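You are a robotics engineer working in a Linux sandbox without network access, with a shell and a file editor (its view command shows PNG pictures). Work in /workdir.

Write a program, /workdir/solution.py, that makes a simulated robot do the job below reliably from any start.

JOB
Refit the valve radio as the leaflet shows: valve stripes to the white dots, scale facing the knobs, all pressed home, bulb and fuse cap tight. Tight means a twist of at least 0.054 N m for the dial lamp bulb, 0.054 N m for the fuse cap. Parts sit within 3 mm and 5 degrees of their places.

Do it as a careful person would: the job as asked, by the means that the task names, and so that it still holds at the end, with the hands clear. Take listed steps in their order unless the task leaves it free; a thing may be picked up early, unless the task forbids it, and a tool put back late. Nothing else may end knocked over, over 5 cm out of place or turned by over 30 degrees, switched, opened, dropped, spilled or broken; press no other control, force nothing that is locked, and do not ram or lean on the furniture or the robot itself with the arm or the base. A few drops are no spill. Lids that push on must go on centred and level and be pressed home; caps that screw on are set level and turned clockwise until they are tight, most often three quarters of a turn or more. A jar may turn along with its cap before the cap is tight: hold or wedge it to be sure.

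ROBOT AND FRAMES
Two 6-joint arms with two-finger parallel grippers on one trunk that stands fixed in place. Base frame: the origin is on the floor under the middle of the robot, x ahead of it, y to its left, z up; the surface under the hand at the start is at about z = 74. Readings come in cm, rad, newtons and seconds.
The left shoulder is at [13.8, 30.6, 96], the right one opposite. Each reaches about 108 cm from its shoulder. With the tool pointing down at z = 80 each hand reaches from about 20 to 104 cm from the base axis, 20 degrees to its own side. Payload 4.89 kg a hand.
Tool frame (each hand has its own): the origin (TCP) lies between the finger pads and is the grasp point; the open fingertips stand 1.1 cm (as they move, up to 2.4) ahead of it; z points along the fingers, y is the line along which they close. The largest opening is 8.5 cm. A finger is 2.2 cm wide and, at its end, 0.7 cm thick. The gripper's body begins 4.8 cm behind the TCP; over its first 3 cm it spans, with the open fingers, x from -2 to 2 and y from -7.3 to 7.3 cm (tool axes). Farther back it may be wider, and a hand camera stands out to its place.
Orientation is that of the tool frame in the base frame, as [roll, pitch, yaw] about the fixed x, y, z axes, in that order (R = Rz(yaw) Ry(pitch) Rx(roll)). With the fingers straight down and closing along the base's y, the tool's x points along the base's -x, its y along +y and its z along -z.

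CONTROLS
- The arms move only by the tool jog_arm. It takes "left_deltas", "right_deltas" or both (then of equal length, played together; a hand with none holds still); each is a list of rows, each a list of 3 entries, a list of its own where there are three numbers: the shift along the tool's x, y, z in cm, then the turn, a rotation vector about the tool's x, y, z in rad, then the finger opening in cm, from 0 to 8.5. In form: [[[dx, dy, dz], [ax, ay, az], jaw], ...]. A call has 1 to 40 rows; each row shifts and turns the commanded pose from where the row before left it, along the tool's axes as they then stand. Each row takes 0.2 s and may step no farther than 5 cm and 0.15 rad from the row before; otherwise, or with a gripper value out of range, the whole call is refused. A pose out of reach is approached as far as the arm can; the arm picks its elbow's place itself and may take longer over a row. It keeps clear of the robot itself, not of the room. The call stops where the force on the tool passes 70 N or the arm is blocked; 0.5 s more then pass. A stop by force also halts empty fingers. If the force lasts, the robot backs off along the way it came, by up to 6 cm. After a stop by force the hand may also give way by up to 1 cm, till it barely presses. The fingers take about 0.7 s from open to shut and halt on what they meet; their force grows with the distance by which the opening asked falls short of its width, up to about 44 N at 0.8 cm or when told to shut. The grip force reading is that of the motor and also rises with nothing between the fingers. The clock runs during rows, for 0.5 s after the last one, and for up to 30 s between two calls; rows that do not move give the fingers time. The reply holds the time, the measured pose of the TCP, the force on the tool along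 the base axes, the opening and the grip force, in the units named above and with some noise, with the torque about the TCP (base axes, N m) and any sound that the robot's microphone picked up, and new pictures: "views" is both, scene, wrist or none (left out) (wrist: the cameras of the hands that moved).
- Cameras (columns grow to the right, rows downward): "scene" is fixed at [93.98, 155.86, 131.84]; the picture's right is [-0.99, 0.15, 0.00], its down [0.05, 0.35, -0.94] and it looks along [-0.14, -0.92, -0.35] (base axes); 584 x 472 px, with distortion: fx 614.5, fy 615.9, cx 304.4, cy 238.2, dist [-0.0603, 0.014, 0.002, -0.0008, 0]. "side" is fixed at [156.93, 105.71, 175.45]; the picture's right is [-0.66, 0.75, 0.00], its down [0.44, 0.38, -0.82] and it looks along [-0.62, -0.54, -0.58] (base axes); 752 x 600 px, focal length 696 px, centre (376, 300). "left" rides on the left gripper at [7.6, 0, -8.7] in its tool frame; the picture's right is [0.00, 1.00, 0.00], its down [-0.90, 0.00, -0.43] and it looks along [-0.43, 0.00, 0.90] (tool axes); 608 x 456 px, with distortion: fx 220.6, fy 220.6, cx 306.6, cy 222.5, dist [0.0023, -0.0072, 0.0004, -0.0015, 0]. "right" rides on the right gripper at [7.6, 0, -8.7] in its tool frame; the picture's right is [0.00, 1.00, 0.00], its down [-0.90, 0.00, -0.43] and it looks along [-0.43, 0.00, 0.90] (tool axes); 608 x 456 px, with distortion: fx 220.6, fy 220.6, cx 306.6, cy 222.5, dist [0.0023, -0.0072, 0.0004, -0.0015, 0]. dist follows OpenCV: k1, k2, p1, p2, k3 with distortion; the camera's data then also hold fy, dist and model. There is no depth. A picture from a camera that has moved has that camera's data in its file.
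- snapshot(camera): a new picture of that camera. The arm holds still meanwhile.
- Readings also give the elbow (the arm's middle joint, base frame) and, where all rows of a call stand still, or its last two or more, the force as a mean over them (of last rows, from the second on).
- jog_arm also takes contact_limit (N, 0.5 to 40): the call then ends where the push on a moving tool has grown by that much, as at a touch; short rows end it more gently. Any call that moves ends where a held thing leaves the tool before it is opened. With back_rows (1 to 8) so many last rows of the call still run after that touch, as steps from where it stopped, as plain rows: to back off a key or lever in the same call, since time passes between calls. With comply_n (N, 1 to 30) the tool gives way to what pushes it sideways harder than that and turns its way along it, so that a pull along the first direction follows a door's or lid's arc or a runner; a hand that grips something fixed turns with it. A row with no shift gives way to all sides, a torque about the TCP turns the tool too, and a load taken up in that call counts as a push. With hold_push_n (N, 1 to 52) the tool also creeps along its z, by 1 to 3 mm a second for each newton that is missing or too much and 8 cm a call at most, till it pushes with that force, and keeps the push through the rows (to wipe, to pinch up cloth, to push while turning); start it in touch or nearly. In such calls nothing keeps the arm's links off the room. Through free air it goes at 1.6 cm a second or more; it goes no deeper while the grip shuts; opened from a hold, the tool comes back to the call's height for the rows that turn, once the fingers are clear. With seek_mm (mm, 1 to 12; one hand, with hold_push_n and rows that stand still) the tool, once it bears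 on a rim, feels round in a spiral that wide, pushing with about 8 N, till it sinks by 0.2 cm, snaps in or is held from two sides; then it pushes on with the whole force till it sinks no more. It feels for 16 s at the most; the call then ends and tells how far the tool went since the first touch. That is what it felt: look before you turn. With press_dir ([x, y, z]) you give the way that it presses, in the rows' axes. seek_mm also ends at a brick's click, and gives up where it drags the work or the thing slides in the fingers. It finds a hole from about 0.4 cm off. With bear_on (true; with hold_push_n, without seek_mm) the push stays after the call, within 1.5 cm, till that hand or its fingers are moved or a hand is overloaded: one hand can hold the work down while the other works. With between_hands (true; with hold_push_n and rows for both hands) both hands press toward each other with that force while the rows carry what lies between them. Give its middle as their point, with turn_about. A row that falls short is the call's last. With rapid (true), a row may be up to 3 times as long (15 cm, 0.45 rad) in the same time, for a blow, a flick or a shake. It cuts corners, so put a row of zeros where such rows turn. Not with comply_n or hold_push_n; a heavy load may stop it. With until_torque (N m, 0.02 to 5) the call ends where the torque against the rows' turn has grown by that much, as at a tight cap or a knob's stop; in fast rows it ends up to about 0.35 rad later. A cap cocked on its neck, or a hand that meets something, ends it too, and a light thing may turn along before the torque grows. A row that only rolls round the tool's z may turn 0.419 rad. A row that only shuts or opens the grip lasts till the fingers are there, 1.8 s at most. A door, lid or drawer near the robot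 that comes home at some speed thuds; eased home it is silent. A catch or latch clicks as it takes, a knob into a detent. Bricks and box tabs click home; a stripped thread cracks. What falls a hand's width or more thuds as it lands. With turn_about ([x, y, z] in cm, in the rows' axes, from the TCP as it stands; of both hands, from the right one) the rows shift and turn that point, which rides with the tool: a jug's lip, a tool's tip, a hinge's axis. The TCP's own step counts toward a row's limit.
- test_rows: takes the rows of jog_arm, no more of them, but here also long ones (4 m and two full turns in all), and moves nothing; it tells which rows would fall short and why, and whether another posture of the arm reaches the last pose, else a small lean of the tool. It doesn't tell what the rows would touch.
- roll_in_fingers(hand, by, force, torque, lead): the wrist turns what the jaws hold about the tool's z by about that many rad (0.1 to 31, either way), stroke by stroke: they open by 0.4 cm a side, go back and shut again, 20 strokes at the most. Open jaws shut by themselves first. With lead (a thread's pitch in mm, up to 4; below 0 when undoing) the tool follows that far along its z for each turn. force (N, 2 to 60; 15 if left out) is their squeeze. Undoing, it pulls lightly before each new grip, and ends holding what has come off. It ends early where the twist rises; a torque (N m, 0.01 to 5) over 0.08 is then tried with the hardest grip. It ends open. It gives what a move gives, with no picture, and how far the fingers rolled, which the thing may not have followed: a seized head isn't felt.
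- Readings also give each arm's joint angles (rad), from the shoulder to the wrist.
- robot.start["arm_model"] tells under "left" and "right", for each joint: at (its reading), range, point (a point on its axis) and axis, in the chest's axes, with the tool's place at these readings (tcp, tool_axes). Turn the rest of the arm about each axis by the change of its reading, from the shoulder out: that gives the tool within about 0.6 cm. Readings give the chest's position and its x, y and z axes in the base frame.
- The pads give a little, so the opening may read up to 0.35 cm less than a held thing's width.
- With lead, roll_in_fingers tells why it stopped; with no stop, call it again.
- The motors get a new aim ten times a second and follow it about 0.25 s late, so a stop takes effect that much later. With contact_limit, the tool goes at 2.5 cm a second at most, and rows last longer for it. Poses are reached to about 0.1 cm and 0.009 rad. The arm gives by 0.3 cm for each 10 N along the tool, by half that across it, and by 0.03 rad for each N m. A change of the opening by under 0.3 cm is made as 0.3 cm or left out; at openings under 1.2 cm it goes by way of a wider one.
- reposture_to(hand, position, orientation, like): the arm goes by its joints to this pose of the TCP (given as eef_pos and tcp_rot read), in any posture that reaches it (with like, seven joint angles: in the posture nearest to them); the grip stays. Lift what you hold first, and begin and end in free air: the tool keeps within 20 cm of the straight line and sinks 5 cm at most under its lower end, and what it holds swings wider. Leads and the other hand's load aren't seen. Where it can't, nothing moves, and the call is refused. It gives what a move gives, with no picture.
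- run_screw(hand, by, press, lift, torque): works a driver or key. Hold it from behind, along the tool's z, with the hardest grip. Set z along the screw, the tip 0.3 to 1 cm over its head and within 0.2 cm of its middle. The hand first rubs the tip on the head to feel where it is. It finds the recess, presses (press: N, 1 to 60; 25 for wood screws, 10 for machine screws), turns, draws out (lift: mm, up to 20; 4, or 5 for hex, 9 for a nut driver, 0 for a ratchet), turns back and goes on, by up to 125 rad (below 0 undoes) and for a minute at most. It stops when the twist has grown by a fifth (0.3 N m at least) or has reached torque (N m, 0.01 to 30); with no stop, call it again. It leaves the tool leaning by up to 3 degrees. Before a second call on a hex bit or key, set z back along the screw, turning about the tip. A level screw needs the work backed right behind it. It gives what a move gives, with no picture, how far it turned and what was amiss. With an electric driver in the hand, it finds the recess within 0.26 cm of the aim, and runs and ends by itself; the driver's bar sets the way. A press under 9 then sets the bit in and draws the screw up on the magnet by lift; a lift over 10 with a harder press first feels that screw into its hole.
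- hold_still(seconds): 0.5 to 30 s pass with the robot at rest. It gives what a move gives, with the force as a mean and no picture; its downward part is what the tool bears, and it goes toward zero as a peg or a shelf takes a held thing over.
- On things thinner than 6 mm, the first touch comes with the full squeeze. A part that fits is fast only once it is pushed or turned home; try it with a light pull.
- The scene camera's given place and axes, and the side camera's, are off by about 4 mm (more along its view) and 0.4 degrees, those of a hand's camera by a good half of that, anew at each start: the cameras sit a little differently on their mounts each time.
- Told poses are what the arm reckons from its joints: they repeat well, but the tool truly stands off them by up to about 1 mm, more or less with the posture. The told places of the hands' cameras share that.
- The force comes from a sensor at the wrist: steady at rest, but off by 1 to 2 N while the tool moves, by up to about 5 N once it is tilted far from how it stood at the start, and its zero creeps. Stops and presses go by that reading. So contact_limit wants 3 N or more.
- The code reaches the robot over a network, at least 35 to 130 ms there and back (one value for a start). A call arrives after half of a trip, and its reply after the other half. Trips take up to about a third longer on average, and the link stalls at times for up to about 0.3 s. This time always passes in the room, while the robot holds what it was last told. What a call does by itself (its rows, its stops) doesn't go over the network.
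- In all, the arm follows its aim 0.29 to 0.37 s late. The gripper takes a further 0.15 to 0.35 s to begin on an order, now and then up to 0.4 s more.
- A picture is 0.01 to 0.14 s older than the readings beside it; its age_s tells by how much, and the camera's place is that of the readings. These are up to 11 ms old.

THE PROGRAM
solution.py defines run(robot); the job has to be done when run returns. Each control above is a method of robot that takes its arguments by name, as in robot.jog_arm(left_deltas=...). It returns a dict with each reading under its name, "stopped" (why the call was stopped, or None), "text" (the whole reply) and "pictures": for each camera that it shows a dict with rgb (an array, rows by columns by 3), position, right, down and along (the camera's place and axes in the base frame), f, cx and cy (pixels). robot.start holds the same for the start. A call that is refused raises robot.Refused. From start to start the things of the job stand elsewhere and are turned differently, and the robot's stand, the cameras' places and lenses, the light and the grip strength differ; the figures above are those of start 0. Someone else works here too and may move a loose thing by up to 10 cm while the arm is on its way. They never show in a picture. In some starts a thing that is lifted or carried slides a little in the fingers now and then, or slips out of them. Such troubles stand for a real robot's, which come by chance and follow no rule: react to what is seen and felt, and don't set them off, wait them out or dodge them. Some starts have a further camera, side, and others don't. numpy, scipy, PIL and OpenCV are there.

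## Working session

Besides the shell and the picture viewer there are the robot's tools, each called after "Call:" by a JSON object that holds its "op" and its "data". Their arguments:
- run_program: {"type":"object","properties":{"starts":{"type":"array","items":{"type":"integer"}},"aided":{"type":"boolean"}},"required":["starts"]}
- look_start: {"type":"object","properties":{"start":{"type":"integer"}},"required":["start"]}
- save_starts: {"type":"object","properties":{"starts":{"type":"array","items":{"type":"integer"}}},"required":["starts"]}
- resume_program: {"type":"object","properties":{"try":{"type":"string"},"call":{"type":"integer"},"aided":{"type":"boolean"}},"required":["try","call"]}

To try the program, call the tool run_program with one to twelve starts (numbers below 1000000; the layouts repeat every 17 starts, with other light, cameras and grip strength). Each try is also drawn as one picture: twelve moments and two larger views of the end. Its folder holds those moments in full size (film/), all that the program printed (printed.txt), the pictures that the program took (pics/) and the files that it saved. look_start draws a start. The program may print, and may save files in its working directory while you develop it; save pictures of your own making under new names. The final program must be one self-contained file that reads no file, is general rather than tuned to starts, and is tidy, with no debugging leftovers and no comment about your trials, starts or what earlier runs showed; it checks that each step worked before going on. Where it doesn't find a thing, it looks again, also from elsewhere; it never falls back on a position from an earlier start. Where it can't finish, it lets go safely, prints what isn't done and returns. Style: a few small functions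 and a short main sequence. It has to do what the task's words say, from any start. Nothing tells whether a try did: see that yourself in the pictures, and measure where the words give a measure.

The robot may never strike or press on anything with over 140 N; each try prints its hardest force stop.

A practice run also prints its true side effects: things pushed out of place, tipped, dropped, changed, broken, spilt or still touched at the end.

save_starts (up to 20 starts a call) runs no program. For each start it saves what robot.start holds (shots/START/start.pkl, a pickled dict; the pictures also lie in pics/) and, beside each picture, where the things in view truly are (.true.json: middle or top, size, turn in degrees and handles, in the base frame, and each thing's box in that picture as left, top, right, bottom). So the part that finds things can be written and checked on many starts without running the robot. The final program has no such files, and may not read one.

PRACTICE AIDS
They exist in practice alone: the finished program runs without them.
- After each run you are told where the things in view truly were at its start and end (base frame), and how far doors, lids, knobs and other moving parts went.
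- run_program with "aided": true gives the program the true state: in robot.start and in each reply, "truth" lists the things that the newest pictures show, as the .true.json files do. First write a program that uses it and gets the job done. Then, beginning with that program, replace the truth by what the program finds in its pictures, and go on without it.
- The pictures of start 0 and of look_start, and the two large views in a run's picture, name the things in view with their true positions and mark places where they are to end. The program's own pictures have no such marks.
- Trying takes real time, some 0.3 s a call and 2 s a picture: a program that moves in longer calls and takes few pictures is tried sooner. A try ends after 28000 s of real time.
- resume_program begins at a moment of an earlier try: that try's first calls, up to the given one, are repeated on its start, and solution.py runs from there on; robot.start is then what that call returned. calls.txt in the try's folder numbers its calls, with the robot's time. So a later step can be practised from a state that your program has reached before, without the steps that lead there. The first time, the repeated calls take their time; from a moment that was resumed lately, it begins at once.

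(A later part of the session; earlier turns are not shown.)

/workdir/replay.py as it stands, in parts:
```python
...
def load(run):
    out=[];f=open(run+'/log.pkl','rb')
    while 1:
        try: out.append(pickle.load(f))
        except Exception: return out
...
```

```bash
cd /workdir && cat dbg.py dbg_wraps.py mk.sh lg.sh ed.py rp.py
```

```text
# ---- development logging (not part of the final program)
import pickle,time,os,traceback,copy,io
np.set_printoptions(precision=2,suppress=True,linewidth=220)
def _off(r): return type(r).__name__=='Replay'
class _Rec:
    def __init__(s,robot,n=0):
        s.r,s.n,s.t,s.truth=robot,n,robot.start['time'],{}
        s.start,s.Refused=robot.start,robot.Refused
        s.f=open('log.pkl','wb') if not _off(robot) else None
        s.put('start',{},robot.start)
    def put(s,name,kw,d):
        s.t=d.get('time',s.t)
        if d.get('truth') and name in('snapshot','start'):
            s.truth.update({k:t for k,t in s.truth.items()});names=[t['name'] for t in d['truth']]
            for i,t in enumerate(d['truth']): s.truth[t['name']+str(names[:i].count(t['name']))]=t
        s.last=d
        if s.f:
            e=dict(d);e['pictures']={k:dict(p,rgb=cv2.imencode('.png',np.ascontiguousarray(p['rgb']))[1].tobytes()) for k,p in (d.get('pictures') or {}).items()}
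            pickle.dump((s.n,name,kw,e),s.f);s.f.flush()
    def __getattr__(s,name):
        def call(**kw):
            d=getattr(s.r,name)(**kw);s.n+=1;s.put(name,kw,d)
            x=[l for l in d.get('text','').split('\n') if l.startswith('heard')]
            if x: _log('   ',*x)
            return d
        return call
_R=None;_depth=[0];_LOG=None
def _log(*a):
    global _LOG
    line='%4d %4.0fs c%3.0f '%(_R.n,_R.t,time.process_time())+'  '*_depth[0]+' '.join(map(str,a))
    if _off(_R.r): print(line)
    else:
        _LOG=_LOG or open('log.txt','w');_LOG.write(line+'\n');_LOG.flush()
def _p(T):
    if T is None: return 'None'
    return '(%.2f %.2f %.2f %s)'%(*T[:3,3],('up yaw%.0f tilt%.1f'%(np.degrees(yaw_of(T)),np.degrees(np.arccos(min(1,T[2,2]))))) if T[2,2]>.9 else 'ax%.0f el%.0f'%(np.degrees(np.arctan2(T[1,2],T[0,2])),np.degrees(np.arcsin(T[2,2]))))
def _g(m):
    if m is None: return 'None'
    return 'tilt%.0f z%.1f x%.1f w%.2f sl%.1f c%.1f goal%s'%(np.degrees(np.arccos(np.clip(-m.hold[2,2],-1,1))),m.hold[2,3],np.hypot(*m.hold[:2,3]),m.width,m.slack,m.cost,_p(m.goal))
def _wrap(name,before=None,after=None):
    f=globals().get(name) if '.' not in name else getattr(globals()[name.split('.')[0]],name.split('.')[1])
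    if f is None: return
    def g(*a,**k):
        if before: _log(name,before(*a,**k))
        _depth[0]+=bool(before)
        try: r=f(*a,**k)
        except Trouble as e:
            if not getattr(e,'seen',0): _log('!!',name,e);e.seen=1
            raise
        finally: _depth[0]-=bool(before)
        if after: _log(name+' ->',after(r,*a,**k))
        return r
    if '.' in name: setattr(globals()[name.split('.')[0]],name.split('.')[1],g)
    else: globals()[name]=g
def _err(part):
    "nearest truth item of that name"
    if part.T is None: return ''
    key={'plug':'plug','fuse':'mains','bulb':'#','fuse cap':'#'}.get(part.name,part.name)
    c=[t for n,t in _R.truth.items() if key in n and 'centre' in t]
    if not c: return ''
    t=min(c,key=lambda t:np.linalg.norm(part.middle-t['centre']))
    return 'err%s tyaw%s ttilt%s'%(part.middle-t['centre'],t.get('yaw'),t.get('tilt'))
def _dump(bench,tag):
    if _off(_R.r): return
    r=bench.hand.robot;bench.hand.robot=None;rep=bench.hand.reply;bench.hand.reply=None
    d=dict(n=_R.n,hand=dict(bench.hand.__dict__),parts=[dict(p.__dict__) for p in bench.parts],rest={k:v for k,v in bench.__dict__.items() if k not in('hand','parts','load','grasp','gripped')})
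    pickle.dump(d,open(f'state_{tag}.pkl','wb'));bench.hand.robot,bench.hand.reply=r,rep
def _restore(robot,f):
    d=pickle.load(open(f,'rb'));hand=Hand.__new__(Hand);hand.__dict__.update(d['hand']);hand.robot=robot
    if not _off(robot.r): hand.read(robot.start)
    bench=Bench(hand);bench.__dict__.update(d['rest'])
    for p,q in zip(bench.parts,d['parts']):
        for k in q:
            if k not in('place','home','depth','free','touch','pressed'): setattr(p,k,q[k])
    robot.n=d['n'];return bench
exec(open('/workdir/dbg_wraps.py').read())
_run=run
class _GiveUp(Exception): pass
_troubles=[0];_recover=recover
def recover(*a,**k):
    _troubles[0]+=1
    try: _recover(*a,**k)
    finally:
        if _troubles[0]>=OPT.get('troubles',99): raise _GiveUp()
def run(robot):
    global _R
    _R=_Rec(robot)
    if not _off(robot): open('opt.txt','w').write(repr(OPT))
    try:
        if 'state' in OPT or 'only' in OPT or 'upto' in OPT:
            if 'state' in OPT: bench=_restore(_R,OPT['state'].replace('/workdir/','') if _off(robot) else OPT['state'])
            else:
                bench=overview([Hand(_R,'left'),Hand(_R,'right')]);calibrate(bench);survey(bench)
            only=OPT.get('only',range(OPT.get('upto',19)))
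            if isinstance(only,dict): only=only.get(int((OPT.get('dir') or os.getcwd()).split('start')[-1].split('_')[0]),range(19))
            failed=[]
            for i,part in enumerate(bench.parts):
                if not part.fitted and i in only:
                    _troubles[0]=0
                    try: fit(bench,part)
                    except (Trouble,_GiveUp) as e: failed.append(part.name);_log('GAVE UP',part.name,e)
            print('failed',failed)
            bench.hand.line(shift(z=max(0.0, 100 - bench.hand.tool[2, 3])) @ bench.hand.tool)
            _dump(bench,'end')
            if 'collect' in OPT: _collect(bench)
        else: _run(_R)
    except Exception: 
        print(traceback.format_exc()[-300:]);_log(traceback.format_exc())
    print('calls',_R.n,'time',_R.t,'cpu',round(time.process_time()))
def _collect(bench):
    names={'aerial':'aerial','coil can':'coil','capacitor':'capac','detector':'detector','output':'output','rectifier':'rectifier','mixer':'mixer','amplifier':'amplifier','plug':'plug','fuse':'mains'}
    pts=[(np.array(t['centre'],float),t['tilt']<30) for t in _R.start['truth'] if any(k in t['name'] for k in names.values())]
    pts+=[(p.middle,is_upright(p.T)) for p in (bench.parts[5],bench.parts[11],bench.parts[15],bench.parts[16]) if p.T is not None]
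    for p in bench.parts:
        if p.T is not None and np.linalg.norm(p.middle-bench.frames['deck'][:3,3])>55: p.T=None
    for m,up in pts:
        side=unit((shoulder(bench.hand.side)-m)*(1,1,0))
        try: look_at(bench,m,Z*15+11*side if up else Z*18)
        except Trouble as e: _log('no look',m)
_wrap('overview',lambda h:'',lambda b,h:(b.hand.name,{k:_p(v) for k,v in b.frames.items()}))
_wrap('calibrate',None,lambda r,b:(b.hand.mount[:3,3],rotvec(b.hand.mount)*57.3,_p(b.frames['deck']),[(t['centre'],t['yaw']) for n,t in _R.truth.items() if 'chassis' in n]))
_wrap('survey',lambda b,*a:'',lambda r,b,*a:({k:_p(v) for k,v in b.frames.items()},len(b.bystanders)))
_wrap('Bench.find_parts',None,lambda r,b,ps,*a:('\n'+' '*22).join(f'{p.name} {_p(p.T)} r{p.rating:.2f} {_err(p)}' for p in ps))
_wrap('inspect',lambda b,p:p.name,lambda r,b,p:f'{_p(p.T)} roll_known {p.roll_known} {_err(p)}')
_wrap('next_move',None,lambda r,b,p,o,*a:f'{len(o)} options; {_g(r[0])} seat={r[1]}')
_wrap('pick',lambda b,p,g,v:_g(g),lambda r,b,*a:f'open {b.hand.opening}')
def _ml(b): _ml.h=b.grasp.hold.copy();_ml.d=b.frames['deck'].copy();return ''
_wrap('measure_load',_ml,lambda r,b:f'hold change {(_ml.h@inverse(b.grasp.hold))[:3,3]} {rotvec(_ml.h@inverse(b.grasp.hold))*57.3} deck {(inverse(_ml.d)@b.frames["deck"])[:3,3]} {_err(replace(b.load,T=b.hand.tool@inverse(b.grasp.hold)))}')
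_wrap('set_in',lambda b,g,*a:(_p(g),a))
_wrap('ease_down',None,lambda r,h,*a:f'height {r[0]:.2f} lever {r[1][:2]} at {h.tool[:3,3]}')
_wrap('drag_plan',None,lambda r,*a:r and r[1:])
_wrap('drag',lambda *a:'')
_wrap('screw_tight',lambda *a:'',lambda *a:'ok')
_wrap('recover',lambda *a:'')
def _fit(b,p): _dump(b,'%02d'%b.parts.index(p));return '#%d %s'%(b.parts.index(p),p.name)
_wrap('fit',_fit)
_wrap('Bench.find_fixtures',None,lambda r,b,*a:{k:np.round(v,2).tolist() for k,v in b.scores.items()})
_wrap('travel')
_wrap('press_home',lambda *a:'')
_wrap('stripe_roll',None,lambda r,v,T,*a:r if r is None else '%.0f -> %s'%(np.degrees(r),_p(T@turn(Z*r))))
_wrap('pin_roll',None,lambda r,v,k,T,*a:r if r is None else '%.0f -> %s'%(np.degrees(r),_p(T@turn(Z*r))))
#!/bin/bash
# ./mk.sh [options as python dict]  -> debug build;  ./mk.sh final -> clean build
if [ "$1" == "final" ]; then cat src/[0-8]*.py > solution.py; else
(cat src/[0-8]*.py; echo; echo; echo "OPT=dict($1)"; cat dbg.py) > solution.py; fi
python -c "import ast;ast.parse(open('solution.py').read())"
#!/bin/bash
# lg.sh RUN START [pattern]: log from the first fit (or pattern) on
sed -n "/${3:-fit #}/,\$p" runs/$(printf %03d $1)_start$2/log.txt | cut -c1-${W:-190} | sed 's/ c *[0-9]* / /'
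def sub(f,a,b,n=1):
    import glob
    f=glob.glob(f'/workdir/src/{f}*')[0] if f[0].isdigit() else f
    s=open(f).read();assert s.count(a)>=1,(f,a);assert n==0 or s.count(a)==n,(f,a,s.count(a));open(f,'w').write(s.replace(a,b))
def fn(f,name,new):
    "replace a top-level def (or a method if name starts with '.')"
    import glob,re
    f=glob.glob(f'/workdir/src/{f}*')[0];s=open(f).read()
    if name[0]=='.': m=re.search(r'^    def %s\(.*?(?=^    (def |@)|^\S|\Z)'%name[1:],s,re.S|re.M);tail='\n\n' if re.match(r'    \S',s[m.end():]) else '\n\n\n'
    else: m=re.search(r'^def %s\(.*?(?=^(def |@|class |# ---|[A-Z_]+ = )|\Z)'%name,s,re.S|re.M);tail='\n\n\n'
    open(f,'w').write(s[:m.start()]+(new.strip('\n')+tail if new else '')+s[m.end():])
import replay,numpy as np,cv2,sys,pickle,glob,time
from mont import mont
G=replay.env();globals().update({k:v for k,v in G.items() if k[:2]!='__'});P=G['_p']
def label(im,t): im=im.copy();cv2.putText(im,str(t),(3,13),0,.42,(0,0,0),3);cv2.putText(im,str(t),(3,13),0,.42,(0,255,255),1);return im
def draw(view,items=(),zoom=3,half=None,centre=None,gamma=.7):
    im=(255*(view.rgb/255)**gamma).astype('u1')[:,:,::-1]
    if half:
        c=np.round(view.project(np.array(centre,float))).astype(int);o=c-half
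        im=cv2.warpAffine(im,np.array([[1.,0,-o[0]],[0,1,-o[1]]]),(2*half,2*half))
    else:o=np.zeros(2)
    im=cv2.resize(im,None,fx=zoom,fy=zoom,interpolation=cv2.INTER_CUBIC)
    for pieces,T in items:
        pts,n=outline(view,pieces,T)
        for u in (view.project(apply(T,pts))-o+.5)*zoom-.5:
            if 0<=u[0]<im.shape[1]-1 and 0<=u[1]<im.shape[0]-1: im[int(u[1]+.5),int(u[0]+.5)]=(0,255,0)
    return im
def pk(f): return pickle.load(open(f,'rb'))
def RUN(n,s=''): return glob.glob(f'runs/{n:03d}_start{s}'+('*' if s=='' else ''))[0]
def dr(view,items=(),zoom=4,half=50,centre=None,gamma=.7):
    im=draw(view,items,zoom,half,centre,gamma);m=(im==(0,255,0)).all(-1);im[cv2.dilate(m.astype('u1'),np.ones((2,2)))>0]=(0,255,0);return im
def ST(n,s,tag):
    run=RUN(n,s);return run,replay.state(G,run,tag)
```

```bash
cd /workdir && cat calls.py replay.py; ls runs/028*; grep -l screw_tight runs/028*/log.txt; python - <<'E'
import pickle,glob
for r in glob.glob('/workdir/runs/028*'):
    f=open(r+'/log.pkl','rb')
    prev=None
    try:
        while 1:
            n,name,kw,d=pickle.load(f)
            if name=='roll_in_fingers':
                print(r,n,kw,d['time']-prev['time'],{k:v for k,v in d.items() if 'roll' in k or k=='stopped'},[ (p.get('left_joint angles') or [0]*7)[-1] for p in (prev,d)],d['left_eef_pos'],d['left_opening'])
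            prev=d
    except EOFError: pass
E
```

```text
import replay,sys,glob,numpy as np
np.set_printoptions(precision=2,suppress=True,linewidth=200)
run=glob.glob('runs/%03d_start%s'%(int(sys.argv[1]),sys.argv[2]))[0];a,b=int(sys.argv[3]),int(sys.argv[4])
h='right' if int(sys.argv[2])%17 in(5,9) else 'left'
for n,name,kw,d in replay.load(run):
    if a<=n<=b:
        if name=='snapshot': print(n,'snap');continue
        rows=kw.get(h+'_deltas',[])
        print(n,name[:4],len(rows),rows and round(rows[-1][2],2),{k:v for k,v in kw.items() if 'deltas' not in k and k not in('press_dir','hand')} or '','p',np.array(d[h+'_eef_pos']),'F',np.array(d[h+'_wrist_force']),'T',np.array(d[h+'_torque']).round(3).tolist(),'o',d[h+'_opening'],d[h+'_grasp_force'],(d.get('stopped') or '')[:60],*[l[:150] for l in d['text'].split('\n') if name!='jog_arm' and name!='hold_still' and not l.startswith(('left','right','chest','time')) or l.startswith('heard')])
"""python replay.py runs/NNN_startS [state tag] : replays recorded replies through the current code"""
import sys,pickle,glob,numpy as np,cv2
def load(run):
    out=[];f=open(run+'/log.pkl','rb')
    while 1:
        try: out.append(pickle.load(f))
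        except Exception: return out
def full(d): return dict(d,pictures={k:dict(p,rgb=cv2.imdecode(np.frombuffer(p['rgb'],'u1'),1)) for k,p in d['pictures'].items()})
class Diverged(Exception): pass
class Replay:
    offline=1
    class Refused(Exception): pass
    def __init__(s,run,n=0):
        s.L=load(run);s.start=full(s.L[0][3]);s.i=1
        if n: s.i=[i for i,e in enumerate(s.L) if e[0]>n][0]
    def __getattr__(s,name):
        def call(**kw):
            if s.i>=len(s.L) or s.L[s.i][1]!=name: raise Diverged(f'{s.i} wanted {name}')
            s.i+=1;return full(s.L[s.i-1][3])
        return call
def env(opt={}):
    G={'OPT':opt,'__name__':'sol'}
    for f in sorted(glob.glob('/workdir/src/[0-8]*.py'))+['/workdir/dbg.py']: exec(compile(open(f).read(),f,'exec'),G)
    return G
def views(G,run,a=0,b=10**9,hand=None):
    "{call: View} for the snapshots of a run"
    out={};last={}
    class H: mount=np.eye(4);grey=np.float32([106,101,91])
    for n,name,kw,d in load(run):
        if 'left_eef_pos' in d: last=d
        if a<=n<=b and name=='snapshot':
            for k,p in full(d)['pictures'].items():
                out[n]=G['View'](p,hand or H,G['pose'](last[k+'_eef_pos'],G['Rotation'].from_euler('xyz',last[k+'_tcp_rot']).as_matrix()),last[k+'_opening'])
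    return out
def state(G,run,tag):
    R=G['_Rec'](Replay(run));G['_R']=R;return G['_restore'](R,f'{run}/state_{tag}.pkl')
if __name__=='__main__':
    run=sys.argv[1];opt=eval(open(run+'/opt.txt').read());opt['dir']=run;n=0
    if len(sys.argv)>2: opt['state']=f'{run}/state_{sys.argv[2]}.pkl';n=pickle.load(open(opt['state'],'rb'))['n']
    env(opt)['run'](Replay(run,n))
runs/028_start11:
calls.txt
film
film.png
log.pkl
log.txt
opt.txt
pics
printed.txt
solution.py
state_13.pkl
state_14.pkl
state_15.pkl
state_end.pkl

runs/028_start12:
calls.txt
film
film.png
log.pkl
log.txt
opt.txt
pics
printed.txt
solution.py
state_04.pkl
state_05.pkl
state_end.pkl

runs/028_start14:
calls.txt
film
film.png
log.pkl
log.txt
opt.txt
pics
printed.txt
solution.py
state_11.pkl
state_12.pkl
state_16.pkl
state_17.pkl
state_18.pkl
state_end.pkl

runs/028_start2:
calls.txt
film
film.png
log.pkl
log.txt
opt.txt
pics
printed.txt
solution.py
state_06.pkl
state_07.pkl
state_end.pkl

runs/028_start3:
calls.txt
film
film.png
log.pkl
log.txt
opt.txt
pics
printed.txt
solution.py

runs/028_start4:
calls.txt
film
film.png
log.pkl
log.txt
opt.txt
pics
printed.txt
solution.py
state_10.pkl
state_12.pkl
state_end.pkl

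runs/028_start8:
calls.txt
film
film.png
log.pkl
log.txt
opt.txt
pics
printed.txt
solution.py
state_13.pkl
state_15.pkl
state_end.pkl

runs/028_start9:
calls.txt
film
film.png
log.pkl
log.txt
opt.txt
pics
printed.txt
solution.py
state_04.pkl
state_05.pkl
state_end.pkl
runs/028_start11/log.txt
runs/028_start12/log.txt
runs/028_start8/log.txt
runs/028_start9/log.txt
/workdir/runs/028_start9 145 {'hand': 'right', 'by': 8, 'force': 20, 'torque': 0.07, 'lead': 2} 29.5 {'stopped': None, 'fingers rolled': 7.994} [-0.895, -0.895] [28.03, 48.03, 114.9] 8.52
/workdir/runs/028_start9 146 {'hand': 'right', 'by': 8, 'force': 20, 'torque': 0.07, 'lead': 2} 38.19999999999999 {'stopped': None, 'fingers rolled': 7.994} [-0.895, -0.895] [28.03, 48.03, 114.9] 8.52
/workdir/runs/028_start9 147 {'hand': 'right', 'by': 8, 'force': 20, 'torque': 0.07, 'lead': 2} 25.80000000000001 {'stopped': 'the twist at the wrist rose to the torque asked for', 'fingers rolled': 3.229} [-0.895, -0.895] [28.03, 48.03, 114.9] 8.52
/workdir/runs/028_start11 224 {'hand': 'left', 'by': 8, 'force': 20, 'torque': 0.07, 'lead': 2} 30.099999999999966 {'stopped': None, 'fingers rolled': 7.994} [-0.009, -1.733] [56.2, 31.86, 84.2] 3.28
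/workdir/runs/028_start11 225 {'hand': 'left', 'by': 8, 'force': 20, 'torque': 0.07, 'lead': 2} 37.69999999999999 {'stopped': None, 'fingers rolled': 7.994} [-1.733, -0.311] [56.22, 31.83, 84.11] 3.28
/workdir/runs/028_start11 226 {'hand': 'left', 'by': 8, 'force': 20, 'torque': 0.07, 'lead': 2} 24.600000000000023 {'stopped': 'the twist at the wrist rose to the torque asked for', 'fingers rolled': 2.67} [-0.311, 0.026] [56.22, 31.83, 84.08] 3.36
/workdir/runs/028_start12 133 {'hand': 'left', 'by': 8, 'force': 20, 'torque': 0.07, 'lead': 2} 29.99999999999997 {'stopped': None, 'fingers rolled': 7.994} [-0.037, -1.751] [66.36, 14.17, 84.47] 1.95
/workdir/runs/028_start12 134 {'hand': 'left', 'by': 8, 'force': 20, 'torque': 0.07, 'lead': 2} 37.900000000000034 {'stopped': None, 'fingers rolled': 7.994} [-1.751, -0.323] [66.37, 14.17, 84.28] 1.95
/workdir/runs/028_start12 135 {'hand': 'left', 'by': 8, 'force': 20, 'torque': 0.07, 'lead': 2} 24.599999999999966 {'stopped': 'the twist at the wrist rose to the torque asked for', 'fingers rolled': 2.653} [-0.323, 0.072] [66.36, 14.18, 84.23] 1.95
/workdir/runs/028_start8 145 {'hand': 'left', 'by': 8, 'force': 20, 'torque': 0.07, 'lead': 2} 29.899999999999977 {'stopped': None, 'fingers rolled': 7.994} [0.044, -1.679] [77.51, 44.16, 84.18] 3.28
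/workdir/runs/028_start8 146 {'hand': 'left', 'by': 8, 'force': 20, 'torque': 0.07, 'lead': 2} 38.60000000000002 {'stopped': None, 'fingers rolled': 7.994} [-1.679, -0.251] [77.53, 44.2, 84.14] 3.28
/workdir/runs/028_start8 147 {'hand': 'left', 'by': 8, 'force': 20, 'torque': 0.07, 'lead': 2} 26.399999999999977 {'stopped': 'the twist at the wrist rose to the torque asked for', 'fingers rolled': 2.705} [-0.251, -0.208] [77.51, 44.2, 84.1] 3.28
```

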